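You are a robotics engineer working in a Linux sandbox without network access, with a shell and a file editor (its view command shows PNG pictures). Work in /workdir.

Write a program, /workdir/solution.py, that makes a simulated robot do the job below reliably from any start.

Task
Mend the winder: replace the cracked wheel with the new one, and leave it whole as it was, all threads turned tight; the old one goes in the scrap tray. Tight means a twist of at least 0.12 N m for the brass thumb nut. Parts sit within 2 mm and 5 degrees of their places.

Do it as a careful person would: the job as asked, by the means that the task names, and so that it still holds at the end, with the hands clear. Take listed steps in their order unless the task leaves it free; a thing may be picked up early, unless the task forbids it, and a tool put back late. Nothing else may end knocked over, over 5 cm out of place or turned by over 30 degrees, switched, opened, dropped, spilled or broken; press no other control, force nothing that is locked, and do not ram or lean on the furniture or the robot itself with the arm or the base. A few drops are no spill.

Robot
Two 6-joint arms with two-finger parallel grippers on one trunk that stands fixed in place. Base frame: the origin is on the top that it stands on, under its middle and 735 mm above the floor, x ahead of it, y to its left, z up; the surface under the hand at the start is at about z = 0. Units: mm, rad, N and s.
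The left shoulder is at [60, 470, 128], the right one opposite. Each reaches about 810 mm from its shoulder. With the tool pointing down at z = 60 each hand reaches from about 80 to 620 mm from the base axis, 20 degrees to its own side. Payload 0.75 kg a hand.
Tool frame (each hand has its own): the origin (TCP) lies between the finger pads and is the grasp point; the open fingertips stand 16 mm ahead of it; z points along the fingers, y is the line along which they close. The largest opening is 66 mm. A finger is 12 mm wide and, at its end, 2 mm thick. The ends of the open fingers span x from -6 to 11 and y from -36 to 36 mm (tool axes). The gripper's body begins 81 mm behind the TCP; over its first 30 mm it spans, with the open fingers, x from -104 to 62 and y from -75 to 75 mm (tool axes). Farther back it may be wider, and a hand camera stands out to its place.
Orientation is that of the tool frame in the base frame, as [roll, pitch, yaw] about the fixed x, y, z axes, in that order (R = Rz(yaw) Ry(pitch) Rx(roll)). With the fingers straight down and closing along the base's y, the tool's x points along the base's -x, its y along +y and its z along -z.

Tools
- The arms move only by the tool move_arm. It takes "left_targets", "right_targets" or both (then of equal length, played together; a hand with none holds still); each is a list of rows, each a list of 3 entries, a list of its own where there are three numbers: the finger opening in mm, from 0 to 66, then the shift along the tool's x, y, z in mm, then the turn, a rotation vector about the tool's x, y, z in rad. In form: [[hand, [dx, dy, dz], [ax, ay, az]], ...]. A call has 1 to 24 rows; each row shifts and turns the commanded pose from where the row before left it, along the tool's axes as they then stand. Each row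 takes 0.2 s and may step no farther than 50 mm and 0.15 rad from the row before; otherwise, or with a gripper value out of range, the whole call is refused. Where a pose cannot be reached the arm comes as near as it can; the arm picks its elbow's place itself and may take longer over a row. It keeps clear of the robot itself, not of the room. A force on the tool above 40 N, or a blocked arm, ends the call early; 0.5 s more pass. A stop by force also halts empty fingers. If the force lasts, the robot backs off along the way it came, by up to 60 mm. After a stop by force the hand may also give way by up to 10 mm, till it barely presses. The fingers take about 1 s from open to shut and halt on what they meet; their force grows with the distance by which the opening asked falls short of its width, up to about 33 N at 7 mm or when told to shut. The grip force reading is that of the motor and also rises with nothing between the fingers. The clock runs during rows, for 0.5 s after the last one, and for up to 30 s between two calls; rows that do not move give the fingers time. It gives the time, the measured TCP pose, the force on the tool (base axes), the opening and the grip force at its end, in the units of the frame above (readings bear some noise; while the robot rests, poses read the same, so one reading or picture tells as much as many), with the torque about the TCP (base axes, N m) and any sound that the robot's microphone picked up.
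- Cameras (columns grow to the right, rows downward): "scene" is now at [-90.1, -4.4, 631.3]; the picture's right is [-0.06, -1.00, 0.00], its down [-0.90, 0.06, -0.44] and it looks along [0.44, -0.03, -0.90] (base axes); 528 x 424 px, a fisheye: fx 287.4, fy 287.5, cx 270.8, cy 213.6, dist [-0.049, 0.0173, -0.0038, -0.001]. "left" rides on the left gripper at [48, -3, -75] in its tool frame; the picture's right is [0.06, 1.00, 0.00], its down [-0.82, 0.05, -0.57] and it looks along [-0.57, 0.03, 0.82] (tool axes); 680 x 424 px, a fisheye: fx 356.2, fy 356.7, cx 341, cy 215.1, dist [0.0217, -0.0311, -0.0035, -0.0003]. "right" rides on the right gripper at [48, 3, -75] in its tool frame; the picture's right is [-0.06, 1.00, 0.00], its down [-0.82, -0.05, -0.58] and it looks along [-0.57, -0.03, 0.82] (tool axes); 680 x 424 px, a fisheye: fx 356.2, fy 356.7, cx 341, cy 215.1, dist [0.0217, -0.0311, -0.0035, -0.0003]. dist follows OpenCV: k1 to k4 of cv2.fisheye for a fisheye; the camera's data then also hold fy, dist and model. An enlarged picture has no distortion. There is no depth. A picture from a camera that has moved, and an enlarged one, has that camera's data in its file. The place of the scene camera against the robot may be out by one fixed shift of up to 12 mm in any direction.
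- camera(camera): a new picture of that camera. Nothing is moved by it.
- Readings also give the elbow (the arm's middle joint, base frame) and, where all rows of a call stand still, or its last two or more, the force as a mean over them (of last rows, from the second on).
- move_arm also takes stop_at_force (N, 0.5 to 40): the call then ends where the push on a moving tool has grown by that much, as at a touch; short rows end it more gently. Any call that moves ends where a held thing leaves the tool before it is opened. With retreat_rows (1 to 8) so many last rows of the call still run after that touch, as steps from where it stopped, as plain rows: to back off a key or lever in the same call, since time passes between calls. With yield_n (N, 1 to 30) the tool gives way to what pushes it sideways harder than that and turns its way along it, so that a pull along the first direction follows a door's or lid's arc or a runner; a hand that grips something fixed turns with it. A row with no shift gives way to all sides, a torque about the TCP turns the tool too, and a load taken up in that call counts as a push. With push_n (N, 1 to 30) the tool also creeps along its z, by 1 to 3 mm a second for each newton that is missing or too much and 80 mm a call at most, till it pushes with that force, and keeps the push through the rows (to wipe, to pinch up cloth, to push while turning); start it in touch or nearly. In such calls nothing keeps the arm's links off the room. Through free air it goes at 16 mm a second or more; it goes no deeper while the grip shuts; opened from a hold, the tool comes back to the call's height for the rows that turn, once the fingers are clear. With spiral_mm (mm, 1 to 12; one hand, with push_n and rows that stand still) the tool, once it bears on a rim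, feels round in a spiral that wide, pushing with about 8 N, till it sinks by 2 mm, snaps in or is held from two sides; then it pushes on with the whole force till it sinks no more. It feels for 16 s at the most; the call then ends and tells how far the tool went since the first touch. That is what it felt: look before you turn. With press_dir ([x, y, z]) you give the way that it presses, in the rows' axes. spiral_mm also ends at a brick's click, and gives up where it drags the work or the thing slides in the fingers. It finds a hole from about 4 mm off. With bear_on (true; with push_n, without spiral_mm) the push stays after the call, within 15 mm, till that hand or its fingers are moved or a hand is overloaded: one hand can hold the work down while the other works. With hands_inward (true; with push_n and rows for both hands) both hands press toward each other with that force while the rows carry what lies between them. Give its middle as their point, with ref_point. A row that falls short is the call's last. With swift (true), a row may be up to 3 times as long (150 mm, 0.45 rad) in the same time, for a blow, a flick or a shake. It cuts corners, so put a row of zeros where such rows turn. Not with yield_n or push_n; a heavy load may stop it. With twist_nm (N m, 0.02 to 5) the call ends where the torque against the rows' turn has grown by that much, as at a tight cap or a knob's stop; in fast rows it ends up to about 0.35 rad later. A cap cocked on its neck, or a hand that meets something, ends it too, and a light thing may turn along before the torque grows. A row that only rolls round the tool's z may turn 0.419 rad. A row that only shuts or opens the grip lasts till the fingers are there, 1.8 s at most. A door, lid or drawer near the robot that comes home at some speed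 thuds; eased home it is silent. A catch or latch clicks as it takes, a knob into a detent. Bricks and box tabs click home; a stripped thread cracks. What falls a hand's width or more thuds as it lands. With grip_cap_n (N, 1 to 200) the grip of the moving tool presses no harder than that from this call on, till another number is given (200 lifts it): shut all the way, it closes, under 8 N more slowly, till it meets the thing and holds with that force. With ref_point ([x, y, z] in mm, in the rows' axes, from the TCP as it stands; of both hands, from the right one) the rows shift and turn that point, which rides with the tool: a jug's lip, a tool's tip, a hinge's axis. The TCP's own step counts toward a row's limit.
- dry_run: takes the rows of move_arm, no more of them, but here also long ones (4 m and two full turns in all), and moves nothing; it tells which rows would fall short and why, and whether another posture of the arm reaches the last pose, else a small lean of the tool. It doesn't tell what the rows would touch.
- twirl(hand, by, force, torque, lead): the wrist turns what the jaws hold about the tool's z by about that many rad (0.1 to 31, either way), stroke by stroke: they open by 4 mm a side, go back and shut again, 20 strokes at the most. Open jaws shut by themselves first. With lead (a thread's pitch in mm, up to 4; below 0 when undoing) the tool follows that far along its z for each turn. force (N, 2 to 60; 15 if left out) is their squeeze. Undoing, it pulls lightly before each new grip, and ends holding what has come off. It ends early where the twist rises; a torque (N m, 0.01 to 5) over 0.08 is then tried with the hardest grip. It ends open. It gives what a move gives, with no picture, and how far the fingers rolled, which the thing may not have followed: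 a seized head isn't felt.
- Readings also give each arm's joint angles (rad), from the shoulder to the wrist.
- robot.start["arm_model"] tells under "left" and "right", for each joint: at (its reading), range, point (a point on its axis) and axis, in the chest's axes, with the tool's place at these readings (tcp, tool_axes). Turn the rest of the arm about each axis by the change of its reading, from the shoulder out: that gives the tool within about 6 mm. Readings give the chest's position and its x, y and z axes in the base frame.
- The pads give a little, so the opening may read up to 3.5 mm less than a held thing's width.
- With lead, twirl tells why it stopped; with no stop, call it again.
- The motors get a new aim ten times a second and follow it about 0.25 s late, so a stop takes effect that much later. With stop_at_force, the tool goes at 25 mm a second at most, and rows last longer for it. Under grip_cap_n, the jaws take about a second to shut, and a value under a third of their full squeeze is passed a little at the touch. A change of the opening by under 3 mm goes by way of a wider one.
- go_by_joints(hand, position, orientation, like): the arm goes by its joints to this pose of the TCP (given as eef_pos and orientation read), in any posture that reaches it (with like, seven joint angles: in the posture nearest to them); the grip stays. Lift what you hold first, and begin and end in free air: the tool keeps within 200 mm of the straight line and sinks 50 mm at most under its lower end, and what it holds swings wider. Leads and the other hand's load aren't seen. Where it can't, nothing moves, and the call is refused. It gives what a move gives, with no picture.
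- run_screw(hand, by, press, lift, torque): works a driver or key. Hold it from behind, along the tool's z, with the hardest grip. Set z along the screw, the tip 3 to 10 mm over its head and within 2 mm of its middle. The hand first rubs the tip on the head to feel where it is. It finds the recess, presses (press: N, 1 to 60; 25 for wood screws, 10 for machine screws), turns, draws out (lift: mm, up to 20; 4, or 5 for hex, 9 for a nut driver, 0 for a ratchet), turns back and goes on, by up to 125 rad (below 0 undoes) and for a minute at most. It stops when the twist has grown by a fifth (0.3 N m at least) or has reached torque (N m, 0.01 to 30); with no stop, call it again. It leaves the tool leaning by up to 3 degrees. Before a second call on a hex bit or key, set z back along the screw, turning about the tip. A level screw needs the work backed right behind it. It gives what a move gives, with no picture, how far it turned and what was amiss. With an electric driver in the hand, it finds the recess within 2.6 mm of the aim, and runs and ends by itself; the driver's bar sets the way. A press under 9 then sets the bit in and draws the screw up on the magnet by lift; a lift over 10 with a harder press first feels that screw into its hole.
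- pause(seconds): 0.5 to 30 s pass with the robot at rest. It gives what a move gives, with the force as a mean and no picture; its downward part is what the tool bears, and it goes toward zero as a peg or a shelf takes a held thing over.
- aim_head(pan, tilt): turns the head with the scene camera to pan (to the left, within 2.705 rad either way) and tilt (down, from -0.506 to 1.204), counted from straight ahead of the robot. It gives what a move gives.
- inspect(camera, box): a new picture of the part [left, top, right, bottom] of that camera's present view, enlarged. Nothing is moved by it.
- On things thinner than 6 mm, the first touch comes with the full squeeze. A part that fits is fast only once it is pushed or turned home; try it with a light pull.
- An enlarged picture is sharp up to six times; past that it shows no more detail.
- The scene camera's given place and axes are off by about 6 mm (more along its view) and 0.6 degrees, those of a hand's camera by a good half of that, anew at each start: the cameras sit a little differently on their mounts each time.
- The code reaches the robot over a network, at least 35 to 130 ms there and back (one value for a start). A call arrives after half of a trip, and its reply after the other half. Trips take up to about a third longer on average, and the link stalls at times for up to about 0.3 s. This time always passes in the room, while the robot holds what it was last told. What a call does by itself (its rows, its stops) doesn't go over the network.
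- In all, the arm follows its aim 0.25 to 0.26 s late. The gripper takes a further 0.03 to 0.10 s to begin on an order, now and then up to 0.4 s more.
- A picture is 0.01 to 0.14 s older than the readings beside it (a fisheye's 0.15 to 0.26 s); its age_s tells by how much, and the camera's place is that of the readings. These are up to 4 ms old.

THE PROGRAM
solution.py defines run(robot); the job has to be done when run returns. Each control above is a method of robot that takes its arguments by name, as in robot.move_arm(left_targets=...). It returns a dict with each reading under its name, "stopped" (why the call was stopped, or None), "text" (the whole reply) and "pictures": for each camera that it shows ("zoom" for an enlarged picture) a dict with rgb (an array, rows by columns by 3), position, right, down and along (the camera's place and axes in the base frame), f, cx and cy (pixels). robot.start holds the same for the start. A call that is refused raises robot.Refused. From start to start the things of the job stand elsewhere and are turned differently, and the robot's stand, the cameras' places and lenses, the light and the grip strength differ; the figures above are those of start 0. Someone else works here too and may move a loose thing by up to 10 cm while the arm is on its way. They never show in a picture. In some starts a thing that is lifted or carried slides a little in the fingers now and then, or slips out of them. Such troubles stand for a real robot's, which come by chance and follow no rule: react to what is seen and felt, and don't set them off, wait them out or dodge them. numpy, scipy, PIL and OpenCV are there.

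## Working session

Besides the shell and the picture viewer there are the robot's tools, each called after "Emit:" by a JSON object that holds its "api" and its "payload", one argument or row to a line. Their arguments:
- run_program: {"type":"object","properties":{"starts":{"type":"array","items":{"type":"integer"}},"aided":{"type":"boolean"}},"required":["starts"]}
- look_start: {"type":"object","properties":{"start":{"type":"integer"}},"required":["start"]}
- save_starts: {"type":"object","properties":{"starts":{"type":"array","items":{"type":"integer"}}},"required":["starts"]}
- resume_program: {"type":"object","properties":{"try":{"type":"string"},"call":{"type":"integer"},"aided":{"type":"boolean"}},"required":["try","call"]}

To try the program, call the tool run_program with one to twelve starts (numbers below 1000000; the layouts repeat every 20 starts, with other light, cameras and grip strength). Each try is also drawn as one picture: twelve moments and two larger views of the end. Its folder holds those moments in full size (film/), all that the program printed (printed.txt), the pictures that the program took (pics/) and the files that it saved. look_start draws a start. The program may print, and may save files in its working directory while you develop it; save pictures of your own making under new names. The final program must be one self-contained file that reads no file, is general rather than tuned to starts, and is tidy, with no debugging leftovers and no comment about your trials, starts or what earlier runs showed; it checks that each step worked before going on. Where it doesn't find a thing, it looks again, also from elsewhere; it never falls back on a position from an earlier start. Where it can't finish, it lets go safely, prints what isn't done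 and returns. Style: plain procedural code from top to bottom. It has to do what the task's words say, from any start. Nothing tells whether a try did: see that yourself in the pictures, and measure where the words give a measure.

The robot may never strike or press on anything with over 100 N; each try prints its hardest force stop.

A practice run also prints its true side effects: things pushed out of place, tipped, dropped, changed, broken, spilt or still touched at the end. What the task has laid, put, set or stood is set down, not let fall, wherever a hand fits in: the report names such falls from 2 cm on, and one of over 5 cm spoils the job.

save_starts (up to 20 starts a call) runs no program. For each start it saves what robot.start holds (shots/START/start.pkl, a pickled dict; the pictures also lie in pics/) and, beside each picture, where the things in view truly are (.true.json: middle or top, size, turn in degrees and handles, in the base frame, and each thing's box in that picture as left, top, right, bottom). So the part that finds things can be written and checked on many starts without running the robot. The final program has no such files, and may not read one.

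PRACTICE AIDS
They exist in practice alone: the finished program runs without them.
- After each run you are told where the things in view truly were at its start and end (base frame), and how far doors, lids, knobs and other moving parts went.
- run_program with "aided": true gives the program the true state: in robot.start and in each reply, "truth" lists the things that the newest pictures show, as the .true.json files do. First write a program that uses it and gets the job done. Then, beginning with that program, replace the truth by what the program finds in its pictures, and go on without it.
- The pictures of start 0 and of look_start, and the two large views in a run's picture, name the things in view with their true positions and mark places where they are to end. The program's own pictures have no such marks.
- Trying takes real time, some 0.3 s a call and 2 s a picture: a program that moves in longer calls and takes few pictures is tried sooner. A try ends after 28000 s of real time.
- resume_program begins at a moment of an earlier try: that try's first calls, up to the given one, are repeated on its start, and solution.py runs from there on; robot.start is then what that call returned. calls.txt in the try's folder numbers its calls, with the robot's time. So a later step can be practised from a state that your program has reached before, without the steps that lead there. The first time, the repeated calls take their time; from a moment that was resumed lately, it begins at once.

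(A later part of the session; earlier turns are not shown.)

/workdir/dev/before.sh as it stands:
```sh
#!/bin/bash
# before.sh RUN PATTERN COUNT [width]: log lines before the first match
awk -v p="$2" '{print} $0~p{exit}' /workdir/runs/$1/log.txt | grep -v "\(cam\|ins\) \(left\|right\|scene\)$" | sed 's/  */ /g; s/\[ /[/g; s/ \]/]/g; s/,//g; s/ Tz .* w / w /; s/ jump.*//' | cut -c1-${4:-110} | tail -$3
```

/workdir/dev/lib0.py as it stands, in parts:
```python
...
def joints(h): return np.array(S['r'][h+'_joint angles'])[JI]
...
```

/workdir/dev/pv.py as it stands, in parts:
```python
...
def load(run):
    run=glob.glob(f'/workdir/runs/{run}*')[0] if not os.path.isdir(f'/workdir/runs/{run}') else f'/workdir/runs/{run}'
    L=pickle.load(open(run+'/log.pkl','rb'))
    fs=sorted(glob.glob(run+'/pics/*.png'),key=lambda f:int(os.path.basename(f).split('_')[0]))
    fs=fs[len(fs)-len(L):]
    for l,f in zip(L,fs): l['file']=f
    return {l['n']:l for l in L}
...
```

```bash
cd /workdir && for s in 13 9 11; do echo == $s; dev/before.sh 017_start$s "does not go down" 60 130 | head -48; done
```

```text
== 13
 #492 cam left new(225 38 98 -154 0)
 loc 98 0.4/11 tcp [4. 1.5 108.7] tilt [-0.4 -0.2] yaw -148
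held [0.59 1.] [4.05 0.08 16.94] [0.16 0.04] at [0.37 -0.62 91.82]
 #493 607.60 1r g42 [-0.4 0.7 -0.3] L [225.6 32.6 109.1] F [1.1 -2.2 -1.5] w 50.20 27.70 {'hardest press of base trunk or arm so f
 #494 611.00 14r g42 [1.3 -0.3 20.] L [225.4 32.8 99.4] F [0.2 -1.4 2.4] w 50.20 27.80 {'hardest press of base trunk or arm so far
 #495 cam left new(226 38 88 -154 1)
 loc 94 0.4/10 tcp [2.9 2. 99.2] tilt [-0.3 0.1] yaw -148
held [0.53 1.] [4.05 0.08 16.95] [0.16 0.05] at [-0.64 -0.01 82.29]
 #496 613.00 6r g42 [-3.1 -0.6 -16.1] L [224.4 33.7 101.0] F [-0.5 1.5 -4.9] w 50.20 27.50 {'hardest press of base trunk or arm so
 #497 613.80 1r g42 [-0.9 0.9 3.4] L [225.2 31.8 101.2] F [0.0 -1.6 -2.0] w 50.20 27.00 {'hardest press of base trunk or arm so fa
 #498 616.40 10r g42 [2.3 -0.2 13.3] L [225.9 30.9 97.0] F [0.3 -2.2 1.9] w 50.20 27.70 {'hardest press of base trunk or arm so fa
 #499 cam left new(226 37 86 -154 1)
 loc 92 0.4/9 tcp [4.5 2.9 96.8] tilt [0.2 0.5] yaw -148
held [0.53 1.] [4.05 0.08 16.94] [0.15 0.05] at [1.04 0.93 79.87]
 #500 618.90 8r g42 [-0. 0. 11.4] L [225.7 31.2 90.7] F [-0.8 -1.2 8.3] w 50.20 27.00 {'hardest press of base trunk or arm so far'
 #501 cam left new(226 37 79 -154 1)
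 loc 91 0.4/9 tcp [4.3 2.8 90.5] tilt [0.4 0.6] yaw -148
held [0.52 1.] [4.05 0.08 16.93] [0.15 0.03] at [0.89 0.9 73.5]
 #502 620.00 2r g42 [-1.1 1. -6.8] L [225.0 32.4 88.5] F [-2.6 4.7 -3.1] w 50.20 27.20 {'hardest press of base trunk or arm so far
 #503 621.80 6r g42 [-1.1 -0.1 -16.] L [224.7 33.3 94.9] F [-1.4 1.3 -2.9] w 50.20 27.30 {'hardest press of base trunk or arm so f
 #504 622.60 1r g42 [-0.5 -0.4 3.9] L [225.2 32.3 95.4] F [0.2 0.9 -2.2] w 50.20 27.20 {'hardest press of base trunk or arm so far
 #505 625.60 12r g42 [2.3 0.1 17.5] L [225.8 30.9 90.7] F [-1.1 -0.1 6.8] w 50.20 27.50 {'hardest press of base trunk or arm so fa
 #506 cam left new(226 36 79 -154 1)
 loc 93 0.4/9 tcp [4.5 3. 90.6] tilt [0.3 -0.2] yaw -148
held [0.53 1.] [4.05 0.08 16.94] [0.14 0.05] at [1.07 0.89 73.61]
 #507 627.70 6r g42 [-2.4 -2.1 -15.8] L [226.1 32.8 91.3] F [0.2 -1.2 -2.6] w 50.20 26.40 {'hardest press of base trunk or arm so 
 #508 628.50 1r g42 [-1.2 -1.8 -2.9] L [224.9 31.3 93.4] F [-1.4 2.9 -3.9] w 50.20 27.30 {'hardest press of base trunk or arm so f
 #509 631.90 14r g42 [3.7 1. 20.] L [225.2 30.9 90.2] F [-1.4 5.4 6.4] w 50.20 26.90 {'hardest press of base trunk or arm so far':
 #510 cam left new(226 37 79 -154 1)
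 loc 91 0.4/9 tcp [4.5 2.5 90.3] tilt [-0.1 0.3] yaw -148
held [0.53 1.] [4.05 0.09 16.94] [0.13 0.01] at [0.98 0.54 73.33]
 #511 633.90 6r g42 [-1. 2.3 -15.8] L [224.4 31.7 90.1] F [1.0 -4.1 -2.7] w 50.20 27.30 {'hardest press of base trunk or arm so fa
 #512 634.90 2r g42 [0.8 1.4 -3.7] L [224.4 32.2 93.5] F [1.4 -6.0 -1.8] w 50.20 27.00 {'hardest press of base trunk or arm so far
 #513 635.70 1r g42 [1.5 0.2 4.3] L [225.5 32.4 93.4] F [2.9 -6.6 -0.3] w 50.20 26.80 {'hardest press of base trunk or arm so far'
 #514 636.50 1r g42 [0.5 -0.2 -0.] L [225.1 33.6 93.6] F [0.8 -2.8 -2.3] w 50.20 27.70 {'hardest press of base trunk or arm so far
 #515 637.30 1r g42 [-1.1 -0. 0.] L [225.2 33.6 93.7] F [-0.6 1.3 -2.6] w 50.20 27.20 {'hardest press of base trunk or arm so far'
 #516 638.10 1r g42 [-0.7 -0.1 0.] L [224.9 33.2 93.8] F [-0.7 -1.0 0.2] w 50.20 27.00 {'hardest press of base trunk or arm so far
 #517 638.90 1r g42 [-0.4 0.5 0.] L [225.8 32.1 94.1] F [0.9 -2.9 -0.3] w 50.20 27.40 {'hardest press of base trunk or arm so far'
 #518 639.70 1r g42 [1.2 -0.3 -0.] L [225.8 32.4 94.1] F [1.7 -2.7 -1.3] w 50.20 27.30 {'hardest press of base trunk or arm so far
 #519 640.50 1r g42 [0.6 -0.5 -0.] L [225.8 32.5 94.1] F [1.0 -3.1 -0.8] w 50.20 27.20 {'hardest press of base trunk or arm so far
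 #520 641.30 1r g42 [0.5 -0.3 -0.] L [225.4 33.6 94.2] F [0.5 -1.9 -2.1] w 50.20 26.80 {'hardest press of base trunk or arm so far
 #521 642.10 1r g42 [-1. -0.3 0.] L [225.4 33.6 94.2] F [-0.3 0.1 -2.9] w 50.20 27.40 {'hardest press of base trunk or arm so far'
 #522 642.90 1r g42 [-0.7 -0.3 0.] L [225.1 32.9 94.0] F [1.1 -2.7 -0.4] w 50.20 27.30 {'hardest press of base trunk or arm so far
 #523 645.70 11r g42 [1.9 0.2 14.9] L [225.1 31.8 89.3] F [1.2 -1.5 8.5] w 50.20 27.70 {'hardest press of base trunk or arm so far
 #524 cam left new(226 37 78 -154 1)
 loc 91 0.4/8 tcp [3.7 2.1 89.3] tilt [0.6 0.3] yaw -148
held [0.53 1.] [4.05 0.08 16.93] [0.12 0.02] at [0.35 0.12 72.27]
 #525 646.90 2r g42 [-2.6 1.4 -6.6] L [225.4 32.4 88.9] F [-2.2 5.2 -1.9] w 50.20 27.30 {'hardest press of base trunk or arm so fa
== 9
 #618 cam left new(202 64 98 -61 1)
 loc 101 0.3/5 tcp [3.5 0.7 108.9] tilt [-1.5 -0.7] yaw -162
held [0.6 1.] [3.33 0.09 17.35] [0.73 0.03] at [-0.18 -0.42 91.61]
 #619 767.70 12r g42 [1.1 -1.5 18.1] L [206.9 55.0 103.2] F [-1.0 -1.7 6.2] w 50.10 27.20 {'the right upper arm leant on something
 #620 cam left new(199 57 93 -61 1) cracked(224 43 78 -70 7)
 loc 90 0.3/5 tcp [10.4 -1.7 104.6] tilt [0.6 -0.7] yaw -163
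held [0.64 1.] [3.34 0.08 17.35] [0.7 0.02] at [7.38 -2.9 87.22]
 #621 769.60 6r g42 [7.1 9.3 -12.4] L [213.3 64.9 103.1] F [1.6 -5.4 1.1] w 50.10 27.40 {'the right upper arm leant on something u
 #622 771.10 4r g42 [-4.7 -7.2 -7.2] L [209.7 61.8 106.1] F [2.3 -6.1 -1.2] w 50.10 27.10 {'the right upper arm leant on something
 #623 774.60 15r g42 [1.1 -0.7 21.9] L [206.7 58.5 103.0] F [-1.0 0.5 9.5] w 50.10 26.70 {'the right upper arm leant on something 
 #624 cam left new(199 61 93 -61 1) cracked(226 44 77 -70 10)
 loc 91 0.3/5 tcp [7. -1.8 104.2] tilt [0.4 -0.2] yaw -163
held [0.63 1.] [3.33 0.07 17.34] [0.8 0.07] at [3.93 -2.77 86.83]
 #625 776.10 4r g42 [0.7 8. -6.1] L [208.7 62.8 102.7] F [-3.2 5.5 4.2] w 50.10 27.50 {'the right upper arm leant on something up 
 #626 777.10 2r g42 [-1.5 -0.2 -7.3] L [212.4 65.2 103.2] F [-2.5 3.9 -0.2] w 50.10 27.10 {'the right upper arm leant on something
 #627 778.60 5r g42 [-3.6 -6.3 -13.8] L [210.3 61.0 107.3] F [-0.1 -2.1 -4.2] w 50.10 27.20 {'the right upper arm leant on somethi
 #628 779.40 1r g42 [1.8 0.1 4.3] L [210.4 60.7 107.8] F [0.1 -1.6 -2.5] w 50.10 26.90 {'the right upper arm leant on something up
 #629 780.10 1r g42 [0.7 -0.6 -0.] L [208.6 62.2 107.7] F [-1.1 1.4 -2.8] w 50.10 27.20 {'the right upper arm leant on something u
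 #630 780.90 1r g42 [-1.5 1.4 0.] L [209.7 60.6 107.8] F [1.3 -0.9 -1.9] w 50.10 27.30 {'the right upper arm leant on something up
 #631 781.60 1r g42 [0.9 -0.1 -0.] L [209.9 60.1 107.9] F [0.5 -1.3 -1.0] w 50.10 27.30 {'the right upper arm leant on something u
 #632 782.40 1r g42 [1.2 -0.1 -0.] L [209.4 61.1 108.1] F [1.2 -2.1 -2.2] w 50.10 26.60 {'the right upper arm leant on something u
 #633 785.60 13r g42 [0.3 -1.9 19.3] L [209.2 59.6 103.0] F [-1.8 -0.4 6.7] w 50.10 26.60 {'the right upper arm leant on something
 #634 cam left new(202 62 93 -61 1) cracked(228 44 74 -71 17)
 loc 91 0.3/5 tcp [6.1 0.4 104.3] tilt [0.1 -0.2] yaw -162
held [0.6 1.] [3.32 0.07 17.33] [0.88 0.06] at [2.98 -0.6 86.93]
 #635 787.20 5r g42 [2. 4.5 -14.8] L [209.4 64.6 103.1] F [-0.3 1.8 -2.8] w 50.10 26.50 {'the right upper arm leant on something u
 #636 788.20 2r g42 [-2. -0.1 -4.4] L [210.2 63.8 104.5] F [-1.1 0.9 -3.9] w 50.10 27.20 {'the right upper arm leant on something 
 #637 789.00 1r g42 [-0.3 -0.7 -2.9] L [210.2 62.8 107.4] F [1.3 -0.8 -3.1] w 50.10 27.20 {'the right upper arm leant on something
 #638 789.70 1r g42 [1.5 -0.5 3.6] L [210.7 62.3 107.5] F [1.4 -4.5 -0.8] w 50.10 26.70 {'the right upper arm leant on something u
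 #639 790.40 1r g42 [1.3 -0.6 -0.] L [210.5 62.8 107.6] F [0.9 -2.9 -1.4] w 50.10 27.30 {'the right upper arm leant on something u
 #640 791.20 1r g42 [0.7 -0.4 -0.] L [209.1 63.3 107.4] F [1.8 -3.6 -1.6] w 50.10 27.50 {'the right upper arm leant on something u
 #641 792.00 1r g42 [-0.2 1.5 -0.] L [210.4 64.1 107.6] F [1.0 -1.8 -0.8] w 50.10 26.90 {'the right upper arm leant on something u
 #642 792.70 1r g42 [-0.7 -1.2 0.] L [210.5 63.4 107.4] F [1.2 -4.7 -0.3] w 50.10 27.10 {'the right upper arm leant on something u
 #643 793.50 1r g42 [0.2 -0.5 0.] L [209.4 62.6 107.5] F [1.4 -4.3 0.2] w 50.10 27.30 {'the right upper arm leant on something up 
 #644 794.20 1r g42 [0.7 1.4 -0.] L [210.4 63.7 107.6] F [2.0 -5.1 -0.4] w 50.10 27.70 {'the right upper arm leant on something up
 #645 795.00 1r g42 [-0.4 -1.2 0.] L [210.4 64.0 107.6] F [1.4 -2.0 -1.3] w 50.10 27.50 {'the right upper arm leant on something u
 #646 795.70 1r g42 [-0.6 -0.6 0.] L [208.7 63.1 107.5] F [1.8 -5.0 -0.1] w 50.10 26.80 {'the right upper arm leant on something u
 #647 796.50 1r g42 [0.1 1.9 -0.] L [210.0 63.9 107.8] F [-0.8 1.7 -1.8] w 50.10 27.30 {'the right upper arm leant on something up
 #648 797.20 1r g42 [-0.7 -0.4 0.] L [210.1 63.9 107.9] F [-0.8 0.4 -2.7] w 50.10 26.90 {'the right upper arm leant on something u
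 #649 800.40 13r g42 [0.6 -1.8 18.7] L [210.4 62.6 102.1] F [-0.3 1.1 7.8] w 50.10 27.50 {'the right upper arm leant on something 
 #650 cam left new(203 65 92 -61 0) cracked(230 45 72 -68 25)
 loc 93 0.3/5 tcp [3.1 1.6 103.3] tilt [-0.5 -0.2] yaw -162
held [0.6 1.] [3.33 0.06 17.32] [0.88 0.12] at [-0.26 0.56 86.04]
 #651 801.50 2r g42 [-2.2 1.4 -6.7] L [210.2 63.2 102.1] F [-1.8 5.2 1.8] w 50.10 27.10 {'the right upper arm leant on something u
 #652 803.10 5r g42 [-0.8 1.6 -13.1] L [211.4 63.4 104.3] F [0.1 0.1 -3.3] w 50.10 27.00 {'the right upper arm leant on something 
 #653 803.80 1r g42 [-0.5 -1.8 3.5] L [211.0 62.1 104.2] F [0.5 -0.9 -1.8] w 50.10 27.40 {'the right upper arm leant on something 
 #654 806.80 12r g42 [1.3 -1.5 17.1] L [211.2 60.4 102.2] F [-0.6 0.5 10.8] w 50.10 27.50 {'the right upper arm leant on something
 #655 cam left new(204 63 92 -61 1) cracked(231 45 71 -68 23)
== 11
 #486 581.90 1r g42 [0.8 -1.1 2.2] L [272.4 83.7 95.8] F [-0.5 3.1 -3.2] w 50.90 27.90 
 #487 582.70 1r g42 [1.4 -2.1 -0.3] L [272.8 81.3 96.0] F [-0.3 1.6 -0.6] w 50.90 27.70 
 #488 583.50 1r g42 [-1.2 -0.9 0.1] L [272.9 80.9 96.1] F [-2.7 5.3 -1.8] w 50.90 28.20 
 #489 584.40 1r g42 [-1.4 -0.6 0.2] L [274.1 81.2 96.2] F [-0.7 1.8 0.6] w 50.90 28.00 
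 #490 585.20 1r g42 [-0.8 0.5 0.1] L [274.2 81.2 96.0] F [0.4 -0.1 -0.3] w 50.90 28.40 
 #491 586.00 1r g42 [-0.9 0.5 0.1] L [274.2 81.2 95.8] F [0.8 -3.1 2.4] w 50.90 27.60 
 #492 586.80 1r g42 [-0.7 -1.1 3.5] L [274.7 82.0 94.6] F [-3.9 4.9 -1.4] w 50.90 28.10 
 #493 587.60 1r g42 [0.7 2.9 -2.4] L [274.4 81.6 95.0] F [1.2 -2.5 -0.2] w 50.90 28.30 
 #494 588.40 1r g42 [-0.9 1.3 0.2] L [273.4 82.5 95.0] F [-0.4 -0.2 0.1] w 50.90 27.60 
 #495 589.20 1r g42 [0.4 -0.8 -0.1] L [273.4 82.5 95.0] F [-1.2 0.9 -0.7] w 50.90 28.20 
 #496 590.00 1r g42 [0.3 -0.4 -0.1] L [273.5 82.5 95.0] F [-1.8 0.7 -1.7] w 50.90 27.60 
 #497 592.60 10r g42 [-1.4 -1.1 13.4] L [274.5 81.0 91.6] F [-2.6 6.3 6.6] w 50.90 28.60 
 loc 85 0.4/7 tcp [-5.7 4.9 91.] tilt [9.2 -4.8] yaw -32
held [0.68 1.] [3.9 0.19 18.52] [11.44 -0.66] at [0.51 1.19 73.51]
 #499 594.40 5r g42 [0.6 1.8 -14.1] L [272.7 82.9 92.3] F [-1.2 0.0 -4.3] w 50.90 28.20 
 #500 595.40 2r g42 [3.6 1.2 -2.5] L [273.6 81.9 95.4] F [4.7 -5.9 -0.2] w 50.90 27.90 
 #501 596.20 1r g42 [0.8 -1.4 2.2] L [273.8 81.2 95.4] F [2.9 -3.6 0.3] w 50.90 27.80 
 #502 599.00 11r g42 [-1.8 -1.8 15.6] L [274.0 80.5 91.6] F [-0.7 6.4 9.3] w 50.90 28.10 
 #503 cam left new(268 74 79 178 0)
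 loc 87 0.4/6 tcp [-5.3 4.4 90.9] tilt [10.6 -5.4] yaw -31
held [0.67 1.] [3.91 0.19 18.51] [11.39 -0.67] at [1.31 0.52 73.64]
 #504 600.80 5r g42 [0.1 0.7 -15.8] L [274.0 80.6 91.6] F [2.2 -3.3 -1.7] w 50.90 27.70 
 #505 601.80 2r g42 [-1.4 0.6 -4.5] L [273.8 81.8 96.2] F [4.8 -6.1 -0.7] w 50.90 28.40 
 #506 602.60 1r g42 [-0.9 -1.1 2.6] L [274.8 82.9 95.5] F [1.1 -0.6 -1.7] w 50.90 27.80 
 #507 603.40 1r g42 [0.8 1.1 -0.1] L [273.9 82.8 95.0] F [0.6 -1.9 -0.8] w 50.90 27.80 
 #508 606.20 11r g42 [-1.8 -1.4 15.7] L [274.6 81.3 91.4] F [-5.6 5.8 6.2] w 50.90 28.00 
 #509 cam left new(269 75 79 178 1)
 loc 85 0.4/7 tcp [-6.1 4.8 90.8] tilt [10.4 -4.7] yaw -31
held [0.68 1.] [3.9 0.19 18.52] [11.46 -0.66] at [0.46 1.1 73.37]
 #510 607.40 2r g42 [0.6 -1.4 -7.5] L [274.6 82.0 92.0] F [-3.2 4.9 -0.1] w 50.90 28.20 
 #511 608.40 2r g42 [1.1 1.2 -5.7] L [272.7 82.5 94.1] F [-1.3 2.2 -2.3] w 50.90 28.00 
 #512 609.20 1r g42 [0.2 -1.6 0.9] L [273.9 80.4 95.5] F [-1.5 3.3 0.5] w 50.90 28.30 
 #513 610.00 1r g42 [-2.4 -0. 1.2] L [274.7 80.8 95.3] F [-1.3 1.7 -0.1] w 50.90 28.10 
 #514 610.80 1r g42 [-1. 0.4 0.2] L [274.7 80.8 95.2] F [-1.7 0.6 1.2] w 50.90 28.00 
 #515 611.70 1r g42 [-0.8 0.1 0.1] L [274.7 80.8 94.9] F [-2.0 -0.3 0.1] w 50.90 28.10 
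 #516 612.50 1r g42 [-0.8 0.2 0.1] L [274.8 80.9 94.8] F [-2.3 -0.3 -0.1] w 50.90 28.30 
 #517 613.30 1r g42 [-0.7 0.2 0.1] L [274.9 82.0 94.6] F [-3.6 3.4 -0.9] w 50.90 28.20 
 #518 615.90 10r g42 [-0.9 -1.1 14.] L [274.7 80.7 91.3] F [-5.9 7.7 13.5] w 50.90 28.70 
 #519 cam left new(269 75 79 177 2) brass(267 138 62 -68 0)
 loc 86 0.4/6 tcp [-5.6 5. 91.] tilt [9.1 -4.6] yaw -32
held [0.67 1.] [3.9 0.21 18.51] [11.44 -0.68] at [0.47 1.26 73.51]
 #520 617.70 5r g42 [-1.7 2.2 -13.5] L [275.4 82.6 91.8] F [-0.2 -2.0 -0.2] w 50.90 27.90 
 #521 618.70 2r g42 [3. 4.7 -3.2] L [274.7 83.3 91.8] F [4.5 -10.2 -1.7] w 50.90 27.90 
 #522 619.70 2r g42 [3. 0.5 -4.8] L [274.0 83.5 92.4] F [5.8 -10.1 -3.7] w 50.90 27.80 
 #523 620.50 1r g42 [2.6 -0.3 -1.6] L [273.5 83.7 93.4] F [4.4 -8.2 -5.4] w 50.90 27.80 
 #524 621.30 1r g42 [1.1 -0.1 0.8] L [273.5 84.0 96.8] F [2.2 -5.2 -5.6] w 50.90 27.80 
 #525 622.10 1r g42 [1.9 0.1 3.2] L [273.0 83.9 97.1] F [0.3 -1.8 -3.6] w 50.90 28.40 
 #526 622.90 1r g42 [1.7 -0.3 -0.1] L [272.4 83.3 97.9] F [2.3 -2.2 -3.1] w 50.90 28.20 
```

```bash
cd /workdir && cat > /tmp/t12.py <<'E'
import pickle,glob,numpy as np
np.set_printoptions(precision=1,suppress=True,linewidth=200)
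for r in sorted(glob.glob('runs/01[3-7]*')):
    m,J=pickle.load(open(r+'/joints.pkl','rb'))
    out=[]
    for s in('left','right'):
        d=[j['F'][2] for j in J if j['side']==s and j['aim1'][2,3]-j['aim0'][2,3]<-20 and j['aim1'][2,3]>100]
        u=[j['F'][2] for j in J if j['side']==s and j['aim1'][2,3]-j['aim0'][2,3]>20]
        if d: out+=[s,np.percentile(d,[10,50,90,100]),np.percentile(u,[10,50])]
    print(r[5:],*out)
E
python /tmp/t12.py; for r in 014_start10 014_start7 015_start19 015_start8 015_start2; do echo == $r; awk '/STEP fit_new/{f=1} /nut on/{f=0} f' runs/$r/log.txt | grep "^held\|STEP" | sed 's/.* at //' | tr '\n' ' ' | sed 's/  */ /g'; echo; done
```

```text
013_start0 left [-2.  -0.6  2.   2.1] [-4.  -2.8] right [-1.8 -1.8 -1.8 -1.8] [1.7 1.7]
013_start10 left [-0.8 -0.6 -0.3 -0.2] [-3.9 -0.8] right [-2.9  0.6  2.   3. ] [-2.9 -2.5]
013_start14 left [-3.2 -2.3 -1.5 -1.3] [-3.6 -0.8] right [-2.3 -0.1  3.   3. ] [-3.7 -2.8]
013_start16 left [-2.3  2.   2.7  2.9] [-3.7 -2.8] right [-3.2 -2.8  0.4  1.2] [1.9 1.9]
013_start19 left [-3.1 -3.1 -3.1 -3.1] [2. 2.] right [-2.4  1.4  2.2  2.4] [-3.5 -2.6]
013_start5 left [-2.7 -1.5  1.1  2.1] [-4.5 -2.7] right [-2.6  1.3  2.4  2.5] [-3.6 -2.4]
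014_start10 left [-4.5 -1.8  2.1  2.1] [-3.6 -3.1] right [-1.2  1.6  1.8  1.9] [-13.1  -6.6]
014_start16 left [-3.8 -2.6  2.4  2.7] [-3.2 -0.6] right [-4.6 -4.4 -4.  -3.9] [-2.5 -2.5]
014_start19 left [-4.4 -1.8  1.8  2. ] [-4.3 -3.3] right [-2.7 -1.   1.6  2.2] [-2.9 -0.3]
014_start2 left [-4.3 -1.4  1.5  1.7] [-3.6 -3. ]
014_start7 left [-3.2  0.8  2.5  2.7] [-3.7 -3.3]
014_start8 left [-3.6 -1.1  1.8  2.3] [-4.1 -3. ]
015_start16 left [-1.6 -0.3  2.3  2.4] [-4.2 -3.4]
015_start19 left [-2.7  1.3  2.8  2.8] [-3.9 -3.5] right [-1.8  2.2  2.9  3.1] [-3.7 -3.2]
015_start2 left [-2.2 -0.8  3.   3.1] [-4.  -3.1] right [-2.2 -0.1  2.   2.5] [-3.3 -3. ]
015_start8 left [-2.5 -1.8  2.9  3.7] [-3.9 -3.2] right [-2.6 -0.7  1.2  1.7] [-3.6 -3.2]
016_start16 left [-2.3 -0.1  2.1  2.7] [-4.2 -3.3]
016_start5 left [-2.1  0.6  2.8  2.9] [-4.1 -3.2]
017_start11 left [-2.  -1.1  2.   2.5] [-3.8 -2.8] right [-3.  -2.3 -1.4  0.6] [-3.9 -2.3]
017_start12 left [-2.4 -1.1  0.7  1.5] [-4.2 -2.8] right [-2.3 -2.   2.2  2.3] [-4.  -2.8]
017_start13 left [-2.7 -0.6  2.8  3.1] [-4.4 -3.4] right [-2.2 -0.8  1.8  1.9] [-3.5 -2.2]
017_start18 left [-3.4 -1.4  1.3  1.8] [-3.4 -2. ] right [-3.  -1.7  2.5 15.5] [-3.9 -2.7]
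017_start3 left [-1.9  1.3  2.3  2.7] [-3.8 -3.5] right [-2.3 -1.7  0.   1.3] [-4.   1.6]
017_start4 left [-4.5 -3.3 -0.8  2.3] [-3.4  1.4] right [-2.2 -1.3 -0.4  2.5] [-3.5 -2.5]
017_start6 left [-2.2 -0.9  2.1  3.1] [-3.7 -2. ] right [-3.4 -2.2  1.2  2.3] [-3.4  0.3]
017_start9 left [-2.5 -1.3  1.9  2.8] [-4.1 -3.1] right [-3.6 -3.   1.6  1.7] [-0.4  1.4]
== 014_start10

== 014_start7

== 015_start19
CHECKPOINT 186 STEP fit_new_wheel [-223.46 -18.04 11.8 ] [ 1.61 0.56 104.37] [-0.6 0.5 93.83] [-0.87 0.1 79.64] [-0.58 0.26 72.11] [-0.11 0.4 70.29] [ 0.19 0.24 60.83] CHECKPOINT 231 STEP put_nut_on [-60.4 -19.89 60.66] [-1.65 -2.09 97.94] [ 0.7 -0.06 89.94] [ 2.41 0.41 85.7 ] [ 0.12 0.41 80.66] 
== 015_start8
CHECKPOINT 176 STEP fit_new_wheel [ 28.91 141.34 15.06] [ 0.11 -2.16 97.07] [-0.03 0.46 92.88] [ 1.54 0.07 84.92] [ 2.91 1.72 86.8 ] [ 3.79 1.32 86.77] [ 0.41 0.59 81.02] [ 0.49 0.45 72.72] [ 0.8 0.67 73.25] [ 0.15 -0.2 68.51] [ 0.14 -0.09 62.45] [-0.64 -0.49 63.61] [ 0.11 -0.15 63.85] [-0.21 0.12 61. ] CHECKPOINT 321 STEP put_nut_on [-60.4 -21.89 61.1 ] [ 1.26 -2.52 96.75] [ 0.27 0.48 94.8 ] [ 0.16 0.01 80.07] 
== 015_start2
CHECKPOINT 197 STEP fit_new_wheel [-153.2 -99.57 13.31] CHECKPOINT 216 STEP fit_new_wheel [ -67.41 -100.07 11.99] [ 0.54 -3.27 95.99] [-0.39 -0.29 92.38] [ 0.54 1.36 80.49] [ 0.48 1.39 74.68] [ 0.92 1.09 74.7 ] [ 1.1 0.85 74.69] [-0.51 0.01 70.62] [-0.19 0.11 60.32] CHECKPOINT 277 STEP put_nut_on [-53.08 -11.45 53.69] CHECKPOINT 308 STEP put_nut_on [-51.91 -18.34 52.02] CHECKPOINT 338 STEP put_nut_on [-61.65 -32.55 61.38] [-1.3 0.76 96.59] [ 0.64 0.85 92.42] [ 0.24 0.2 79.91] 
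```

```bash
cd /workdir && for s in 12 9 18; do echo == $s; dev/before.sh 017_start$s "does not come up" 9 130; done; echo; dev/before.sh 017_start13 "SETBACK.*row 20" 14 150;  echo; dev/before.sh 017_start18 "SETBACK.*row 12" 14 150
```

```text
== 12
 loc 239 0.1/1 tcp [-4. 0.5 75.9] tilt [-0.3 -0.3] yaw 2
see cra [0.99 1.] [0.02 0.01 59.65] [0.06 0.17]
 #203 213.70 1r g42 [0. 0. 0.] R [244.1 -56.2 78.1] F [1.1 0.4 2.6] w 50.70 29.20 
 #204 215.90 8r g42 [-1.6 0.6 -16.5] R [243.9 -56.3 81.0] F [1.9 3.1 -7.0] w 50.70 28.80 
 #205 cam right cracked(237 -53 69 -117 0)
 loc 72 0.6/8 tcp [-3.8 -0.2 78.8] tilt [0.3 -0.4] yaw 2
held [0.99 1.] [3.8 -0.19 16.24] [-0.37 0.15] at [0.07 0.06 62.62]
 #206 217.20 3r g42 [1.9 -1.2 5.5] R [243.4 -56.7 82.5] F [3.6 8.0 -0.6] w 50.70 29.80 
SETBACK the cracked wheel does not come up
== 9
 #417 464.80 1r g66 [-1.2 0.8 -4.9] L [311.6 25.8 24.1] F [-0.4 1.6 1.6] w 65.70 0.10 {'the right upper arm leant on something up 
 #418 465.60 1r g66 [-1. -1. 0.] L [313.0 24.9 24.2] F [-1.2 1.3 0.3] w 65.70 0.10 {'the right upper arm leant on something up to 
see new! [0.87 1.] [44.59 100.9 7.22] [-0.35 0.11]
 #420 466.90 1r g42 [0. 0. 0.] L [313.2 24.4 23.7] F [-1.0 3.0 0.1] w 51.00 30.00 {'the right upper arm leant on something up to 2
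 #421 469.00 8r g42 [-2.5 -0.7 -16.4] L [311.9 26.4 26.6] F [0.6 0.0 -3.6] w 51.00 29.90 {'the right upper arm leant on something 
 #422 cam left new(304 27 16 -73 179)
held [0.81 1.] [5.08 0.06 17.92] [-0.06 0.16] at [42.18 98.66 10.19]
 #423 470.50 4r g42 [0.4 0.3 8.5] L [313.8 23.9 24.5] F [4.1 -7.6 -1.2] w 51.00 29.90 {'the right upper arm leant on something up 
SETBACK the new wheel does not come up
== 18
 loc 159 0.1/3 tcp [-18. -4.5 92.5] tilt [0.1 -0.] yaw 162
see thu [0.86 1. 0.45] [-18.91 -4.52 73.41] [-0.8 1.83]
 #154 158.50 1r g16 [0. 0. 0.] L [194.4 -30.6 88.4] F [-1.2 4.2 1.5] w 24.50 27.90 
 #155 161.00 10r g16 [-1.7 1.5 -22.6] L [194.2 -29.8 95.1] F [0.9 -2.5 -1.9] w 24.80 28.10 
 #156 cam left brass(192 -27 80 13 0) cracked(201 -46 66 -75 0)
 loc 136 0.1/3 tcp [-19.6 -5. 96.9] tilt [-0.9 0.] yaw 162
held [0.8 1. 0.42] [0.71 0.71 23.09] [0.73 -0.24] at [-20.46 -4.14 73.8]
 #158 163.20 6r g16 [0.9 -0.9 12.3] L [194.8 -32.0 95.0] F [2.3 -5.6 6.0] w 24.10 27.40 
SETBACK the thumb nut does not come up

 LOC FAIL 99 1.2/29 tcp [70.1 13.9 139.3] tilt [0.6 1.1] yaw 52
see cra [0.9 1.] [76.07 13.15 66.24] [19.27 4.44]
 #244 272.30 6r g66 [9.9 -16.7 9.2] R [240.0 -37.0 128.3] F [-3.7 -7.3 -2.1] w 65.90 0.00 
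 LOC FAIL 67 2.4/27 tcp [62.2 27.9 127.5] tilt [9.4 -17.3] yaw 52
see cra [0.64 1.] [79.69 7.02 71.03] [47.46 11.89]
 #246 274.70 9r g66 [10. -19.5 26.4] R [240.8 -39.0 97.2] F [-6.2 -8.2 0.8] w 65.90 0.00 {'right hand out of reach approached as far as the arm can': 
see cra [0.08 0.]
see cra [0.08 0.]
SETBACK the cracked wheel is not where it was expected
CHECKPOINT 248 STEP scrap_old_wheel
 #249 276.80 8r g66 [-11.1 27.9 -16.7] R [239.2 -41.4 109.1] F [6.7 9.0 -1.6] w 65.90 0.10 {'right hand out of reach approached as far as the arm can'
 #250 277.80 5r g66 [-14.3 44. -25.1] R [236.3 -43.9 119.8] F [8.9 9.3 -1.6] w 65.90 0.20 {'right hand out of reach approached as far as the arm can':
 #251 282.60 20r g66 [240. 25.1 -82.3] R [228.2 -300.3 200.0] F [0.2 -0.9 -0.9] w 65.90 0.10 row 20 (right hand): the arm was blocked (upper arm on so
SETBACK stopped in row 20 (right hand): the arm was blocked (upper arm on something outside); the commanded pose is now the measured one

search thumb nut 0.46 [154. 12. 58.]
plan 0.53 right 0.00 -170.32
 #606 706.50 18r g40 [-90.5 307.6 86.2] R [167.8 6.4 131.5] F [-1.1 -7.7 -2.6] w 39.90 0.10 
 loc 84 0.8/8 tcp [-56.6 -19.7 133.7] tilt [1.9 -0.9] yaw -95
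see thu [0.85 0.95 0.42] [-60.44 -20.39 54.73] [-0.54 -0.5]
 #609 707.70 2r g40 [1.1 1.9 7.8] R [167.7 10.5 117.3] F [2.4 8.7 0.0] w 39.90 0.10 
 loc 89 0.7/7 tcp [-60.7 -18. 119.5] tilt [0.1 0.2] yaw -100
see thu [0.91 0.94 0.4] [-60.06 -20.18 54.95] [-0.04 0.22]
 #612 710.20 8r g40 [3. -2.6 38.8] R [160.6 21.4 107.2] F [1.5 11.6 15.5] w 38.50 0.00 
 #613 cam right brass(165 12 62 43 0) cracked(168 -24 81 -68 91)
 LOC FAIL 52 1.1/14 tcp [-72.9 -21.9 109.3] tilt [-3.6 1.4] yaw -100
see thu [0.89 0.92 0.4] [-64.05 -19.63 55.] [0.06 0.04]
 #615 713.30 14r g40 [-7.1 -9.6 47.2] R [157.7 11.5 68.6] F [-0.4 0.3 1.8] w 39.90 0.00 row 12 (right hand): the force on the tool passed its limit 
SETBACK stopped in row 12 (right hand): the force on the tool passed its limit at 40 N (the readings are from after the stop); the commanded pose is n
```

```bash
cd /workdir && cat > /tmp/t13.py <<'E'
import pickle,glob,sys,numpy as np
np.set_printoptions(precision=2,suppress=True,linewidth=200)
m,J=pickle.load(open('runs/'+sys.argv[1]+'/joints.pkl','rb'))
if len(sys.argv)>4: print(np.array(m['right']['range']).T)
for j in J:
    if int(sys.argv[2])<=j['n']<=int(sys.argv[3]): print(j['n'],j['side'][0],'want',j['q0']+j['change'],'got',j['q1'],j['aim1'][:3,3].round())
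E
python /tmp/t13.py 017_start13 238 256 1; grep -n "leant" runs/017_start9/log.txt | head -1 | cut -c1-330;  grep -n "hardest press" runs/017_start13/log.txt | head -1 | cut -c1-600; grep -l "leant\|hardest press" runs/*/log.txt;  grep -c "out of reach" runs/*/log.txt | grep -v ":0"
```

```text
[[-3.05 -1.82  0.    0.03 -3.05 -1.83 -3.05]
 [ 3.05  1.22  0.    3.11  3.05  2.2   3.05]]
242 r want [ 1.21  0.39  1.31 -0.02  1.48 -0.98] got [ 1.22  0.4   1.31 -0.04  1.47 -0.96] [223. -39. 138.]
244 r want [ 1.07  0.6   1.06  0.24  1.75 -1.12] got [ 1.07  0.6   1.05  0.25  1.75 -1.12] [241. -37. 126.]
246 r want [ 0.94  1.07  0.58  0.75  2.26 -1.01] got [ 0.96  1.    0.66  0.67  2.19 -1.06] [243. -40.  92.]
249 r want [ 0.96  0.99  0.6   0.7   2.24 -1.  ] got [ 0.95  0.97  0.68  0.67  2.19 -1.05] [242. -40. 126.]
250 r want [ 0.96  0.93  0.58  0.75  2.3  -0.93] got [ 0.96  0.93  0.72  0.68  2.19 -1.04] [240. -43. 178.]
255 r want [ 1.22  0.33  1.39 -0.02  1.45  0.21] got [ 1.21  0.36  1.39 -0.03  1.44  0.21] [217. -52. 139.]
348:  #249 260.10 13r g66 [286.4 -84.8 -69.7] R  [211.7, -287.2, 216.6] F [7.1, 11.4, 2.1] Tz -0.03 w 66.00 0.00  {'the right upper arm leant on something, up to 24 N': ''}
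359:  #251 282.60 20r g66 [240.   25.1 -82.3] R  [228.2, -300.3, 200.0] F [0.2, -0.9, -0.9] Tz -0.09 w 65.90 0.10 row 20 (right hand): the arm was blocked (upper arm on some {'the right upper arm leant on something, up to 55 N': '', 'hardest press of base, trunk or arm so far': '54 N'}
runs/013_start0/log.txt
runs/014_start8/log.txt
runs/015_start8/log.txt
runs/017_start11/log.txt
runs/017_start13/log.txt
runs/017_start9/log.txt
runs/017_start11/log.txt:1
runs/017_start13/log.txt:4
```

```bash
cd /workdir && for r in 013_start0 014_start8 015_start8 017_start11 017_start9; do echo == $r; grep -B3 -A1 -m1 "leant\|hardest press" runs/$r/log.txt | cut -c1-300; done; ls runs/017_start9; cat runs/017_start9/printed.txt | head
```

```text
== 013_start0
  #14 13.90 1r g66 [0. 0. 0.] R  [278.2, 30.2, 155.9] F [-0.2, -2.2, 0.4] Tz -0.10 w 65.90 0.10  
  #15 cam right
   loc 126 [0.6 0.3 0.3] tcp [ 10.4   8.8 157.3] tilt [ 3.6 -2.5] yaw -17 jump [  7.9 -10.4   1.4]
  #16 17.40 14r g66 [ 308.  -119.9  -66.7] R  [219.1, -290.7, 214.3] F [5.5, 9.4, 1.7] Tz -0.08 w 65.90 0.00  {'the right upper arm leant on something, up to 14 N': ''}
  #17 18.20 1r g66 [0. 0. 0.] R  [219.0, -290.9, 214.2] F [6.0, 9.1, 1.2] Tz -0.04 w 65.90 0.10  {'the right upper arm leant on something, up to 21 N': ''}
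== 014_start8
  #3 4.30 1r g66 [0. 0. 0.] L  [230.1, 299.7, 222.9] F [3.3, -4.0, 0.8] Tz 0.07 w 66.10 0.10  
  #4 cam left bench(211, 18, 51, -97, 0) new(336, -24, 13, 28, 0) brass(204, 24, 81, -97, 0) cracked(204, 24, 66, -97, 0) scrap(245, -133, 18, -95, 0)
mount 0.93 [ 45.84  -2.53 -71.95]
  #5 7.20 10r g66 [ 123.4 -100.    17.2] R  [227.8, -297.8, 219.2] F [3.2, 5.4, 2.7] Tz -0.09 w 66.10 0.00  {'the right upper arm leant on something, up to 15 N': ''}
  #6 8.00 1r g66 [0. 0. 0.] R  [227.7, -297.9, 219.0] F [2.6, 6.1, 1.9] Tz -0.07 w 66.10 0.10  {'the right upper arm leant on something, up to 18 N': ''}
== 015_start8
  #3 4.30 1r g66 [0. 0. 0.] L  [230.1, 299.7, 222.9] F [3.3, -4.0, 0.8] Tz 0.07 w 66.10 0.10  
  #4 cam left bench(211, 18, 51, -97, 0) new(336, -24, 13, 28, 0) brass(204, 24, 81, -97, 0) cracked(204, 24, 66, -97, 0) scrap(245, -133, 18, -95, 0)
mount 0.93 [ 45.84  -2.53 -71.95]
  #5 7.20 10r g66 [ 123.4 -100.    17.2] R  [228.3, -297.8, 219.7] F [2.7, 5.1, 2.5] Tz -0.09 w 66.10 0.00  {'the right upper arm leant on something, up to 12 N': ''}
  #6 8.00 1r g66 [0. 0. 0.] R  [228.3, -297.9, 219.6] F [1.9, 5.5, 1.5] Tz -0.04 w 66.10 0.00  {'the right upper arm leant on something, up to 13 N': ''}
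== 017_start11
CHECKPOINT 196 STEP scrap_old_wheel
  #197 212.80 4r g62 [ -2.   -0.5 -12.6] R  [267.2, 85.7, 107.5] F [-2.1, -6.2, -0.3] Tz 0.01 w 61.90 0.00  
  #198 214.30 5r g62 [ -2.   -2.4 -62.2] R  [265.0, 79.2, 155.7] F [4.1, 10.7, 1.6] Tz 0.05 w 61.90 0.10  
  #199 218.20 16r g66 [ 333.9 -135.3  -96.3] R  [221.0, -286.7, 226.7] F [2.9, 5.3, 1.1] Tz -0.08 w 65.80 0.10  {'the right upper arm leant on something, up to 6 N': ''}
  #200 219.00 1r g66 [0. 0. 0.] R  [220.7, -287.0, 226.2] F [3.0, 5.9, 1.3] Tz -0.09 w 65.80 0.20  {'the right upper arm leant on something, up to 10 N': ''}
== 017_start9
CHECKPOINT 246 STEP scrap_old_wheel
  #247 255.90 7r g58 [ -0.7   0.5 -31.6] R  [212.7, 11.3, 134.3] F [0.5, 0.2, -3.8] Tz -0.06 w 58.50 0.10  
  #248 256.90 2r g58 [ -2.8  -0.6 -15. ] R  [214.1, 13.0, 162.4] F [-1.8, -8.6, -3.1] Tz -0.08 w 58.50 0.00  
  #249 260.10 13r g66 [286.4 -84.8 -69.7] R  [211.7, -287.2, 216.6] F [7.1, 11.4, 2.1] Tz -0.03 w 66.00 0.00  {'the right upper arm leant on something, up to 24 N': ''}
  #250 260.90 1r g66 [0. 0. 0.] R  [211.6, -287.4, 216.4] F [6.5, 10.7, 2.1] Tz 0.05 w 66.00 0.00  {'the right upper arm leant on something, up to 33 N': '', 'hardest press of base, trunk or arm so far': '33 N'}
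calls.txt
film
film.png
joints.pkl
log.pkl
log.txt
pics
printed.txt
solution.py
state133.pkl
state174.pkl
state216.pkl
state246.pkl
state267.pkl
state286.pkl
state305.pkl
state324.pkl
state343.pkl
state362.pkl
state391.pkl
state428.pkl
state465.pkl
state501.pkl
state663.pkl
state676.pkl
state689.pkl
state721.pkl
state754.pkl
state788.pkl
state8.pkl
state821.pkl
state854.pkl
state887.pkl
FAILED scrap_old_wheel
FAILED fit_new_wheel
FAILED put_nut_on
```

```bash
cd /workdir && python /tmp/t13.py 015_start8 1 6; python /tmp/t13.py 017_start9 249 249;python /tmp/t13.py 017_start9 1 6; ls runs/015_start8/film; cat > /tmp/t14.py <<'E'
import pickle,glob,sys,numpy as np
np.set_printoptions(precision=2,suppress=True,linewidth=200)
for r in sorted(glob.glob('runs/01[3-7]*')):
    m,J=pickle.load(open(r+'/joints.pkl','rb'))
    o=[]
    for s in('left','right'):
        q=np.array([j['q1'] for j in J if j['side']==s]);o+=[s,q[:,1].min().round(2),q[q[:,1].argmin(),0].round(2),np.array(m[s]['point'][1]).round()]
    print(r[5:],*o)
E
python /tmp/t14.py
```

```text
1 l want [ 0.79 -0.39  1.99  0.    1.54 -0.  ] got [ 0.79 -0.4   1.99 -0.    1.54  0.01] [229. 302. 221.]
5 r want [ 0.79 -0.39  1.99 -0.    1.54 -0.  ] got [ 0.8  -0.4   1.99  0.    1.53  0.01] [ 229. -302.  221.]
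249 r want [ 0.85 -0.42  2.01  0.01  1.53 -0.03] got [ 0.86 -0.42  2.02  0.02  1.51 -0.03] [ 213. -293.  223.]
1 l want [ 0.79 -0.39  1.99  0.    1.54 -0.  ] got [ 0.78 -0.4   1.99  0.    1.55  0.  ] [229. 302. 221.]
5 r want [ 0.79 -0.39  1.99 -0.    1.54 -0.  ] got [ 0.78 -0.4   1.99  0.    1.54 -0.  ] [ 230. -302.  221.]
00_0s.png
01_22s.png
02_58s.png
03_80s.png
04_117s.png
05_150s.png
06_197s.png
07_236s.png
08_328s.png
09_406s.png
10_535s.png
11_575s.png
013_start0 left -0.43 0.77 [ 60. 470.   0.] right -0.42 0.87 [  60. -470.    0.]
013_start10 left -0.42 0.78 [ 60. 470.   0.] right -0.41 0.84 [  60. -470.    0.]
013_start14 left -0.46 0.91 [ 60. 470.   0.] right -0.45 0.82 [  60. -470.    0.]
013_start16 left -0.4 0.78 [ 60. 470.   0.] right -0.47 0.82 [  60. -470.    0.]
013_start19 left -0.45 0.77 [ 60. 470.   0.] right -0.42 0.86 [  60. -470.    0.]
013_start5 left -0.41 0.71 [ 60. 470.   0.] right -0.4 0.78 [  60. -470.    0.]
014_start10 left -0.41 0.78 [ 60. 470.   0.] right -0.42 0.83 [  60. -470.    0.]
014_start16 left -0.4 0.78 [ 60. 470.   0.] right -0.44 0.59 [  60. -470.    0.]
014_start19 left -0.45 0.72 [ 60. 470.   0.] right -0.4 0.78 [  60. -470.    0.]
014_start2 left -0.4 0.78 [ 60. 470.   0.] right -0.4 0.78 [  60. -470.    0.]
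014_start7 left -0.44 0.74 [ 60. 470.   0.] right -0.41 0.78 [  60. -470.    0.]
014_start8 left -0.4 0.79 [ 60. 470.   0.] right -0.4 0.8 [  60. -470.    0.]
015_start16 left -0.4 0.78 [ 60. 470.   0.] right -0.41 0.78 [  60. -470.    0.]
015_start19 left -0.45 0.77 [ 60. 470.   0.] right -0.4 0.78 [  60. -470.    0.]
015_start2 left -0.4 0.78 [ 60. 470.   0.] right -0.4 0.78 [  60. -470.    0.]
015_start8 left -0.4 0.79 [ 60. 470.   0.] right -0.4 0.8 [  60. -470.    0.]
016_start16 left -0.4 0.78 [ 60. 470.   0.] right -0.41 0.78 [  60. -470.    0.]
016_start5 left -0.41 0.7 [ 60. 470.   0.] right -0.4 0.79 [  60. -470.    0.]
017_start11 left -0.44 0.75 [ 60. 470.   0.] right -0.41 0.79 [  60. -470.    0.]
017_start12 left -0.43 0.73 [ 60. 470.   0.] right -0.43 0.8 [  60. -470.    0.]
017_start13 left -0.4 0.78 [ 60. 470.   0.] right -0.39 0.79 [  60. -470.    0.]
017_start18 left -0.41 0.78 [ 60. 470.   0.] right -0.42 0.82 [  60. -470.    0.]
017_start3 left -0.41 0.8 [ 60. 470.   0.] right -0.42 0.82 [  60. -470.    0.]
017_start4 left -0.47 0.7 [ 60. 470.   0.] right -0.4 0.78 [  60. -470.    0.]
017_start6 left -0.42 0.76 [ 60. 470.   0.] right -0.4 0.77 [  60. -470.    0.]
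017_start9 left -0.45 0.87 [ 60. 470.   0.] right -0.42 0.86 [  60. -470.    0.]
```

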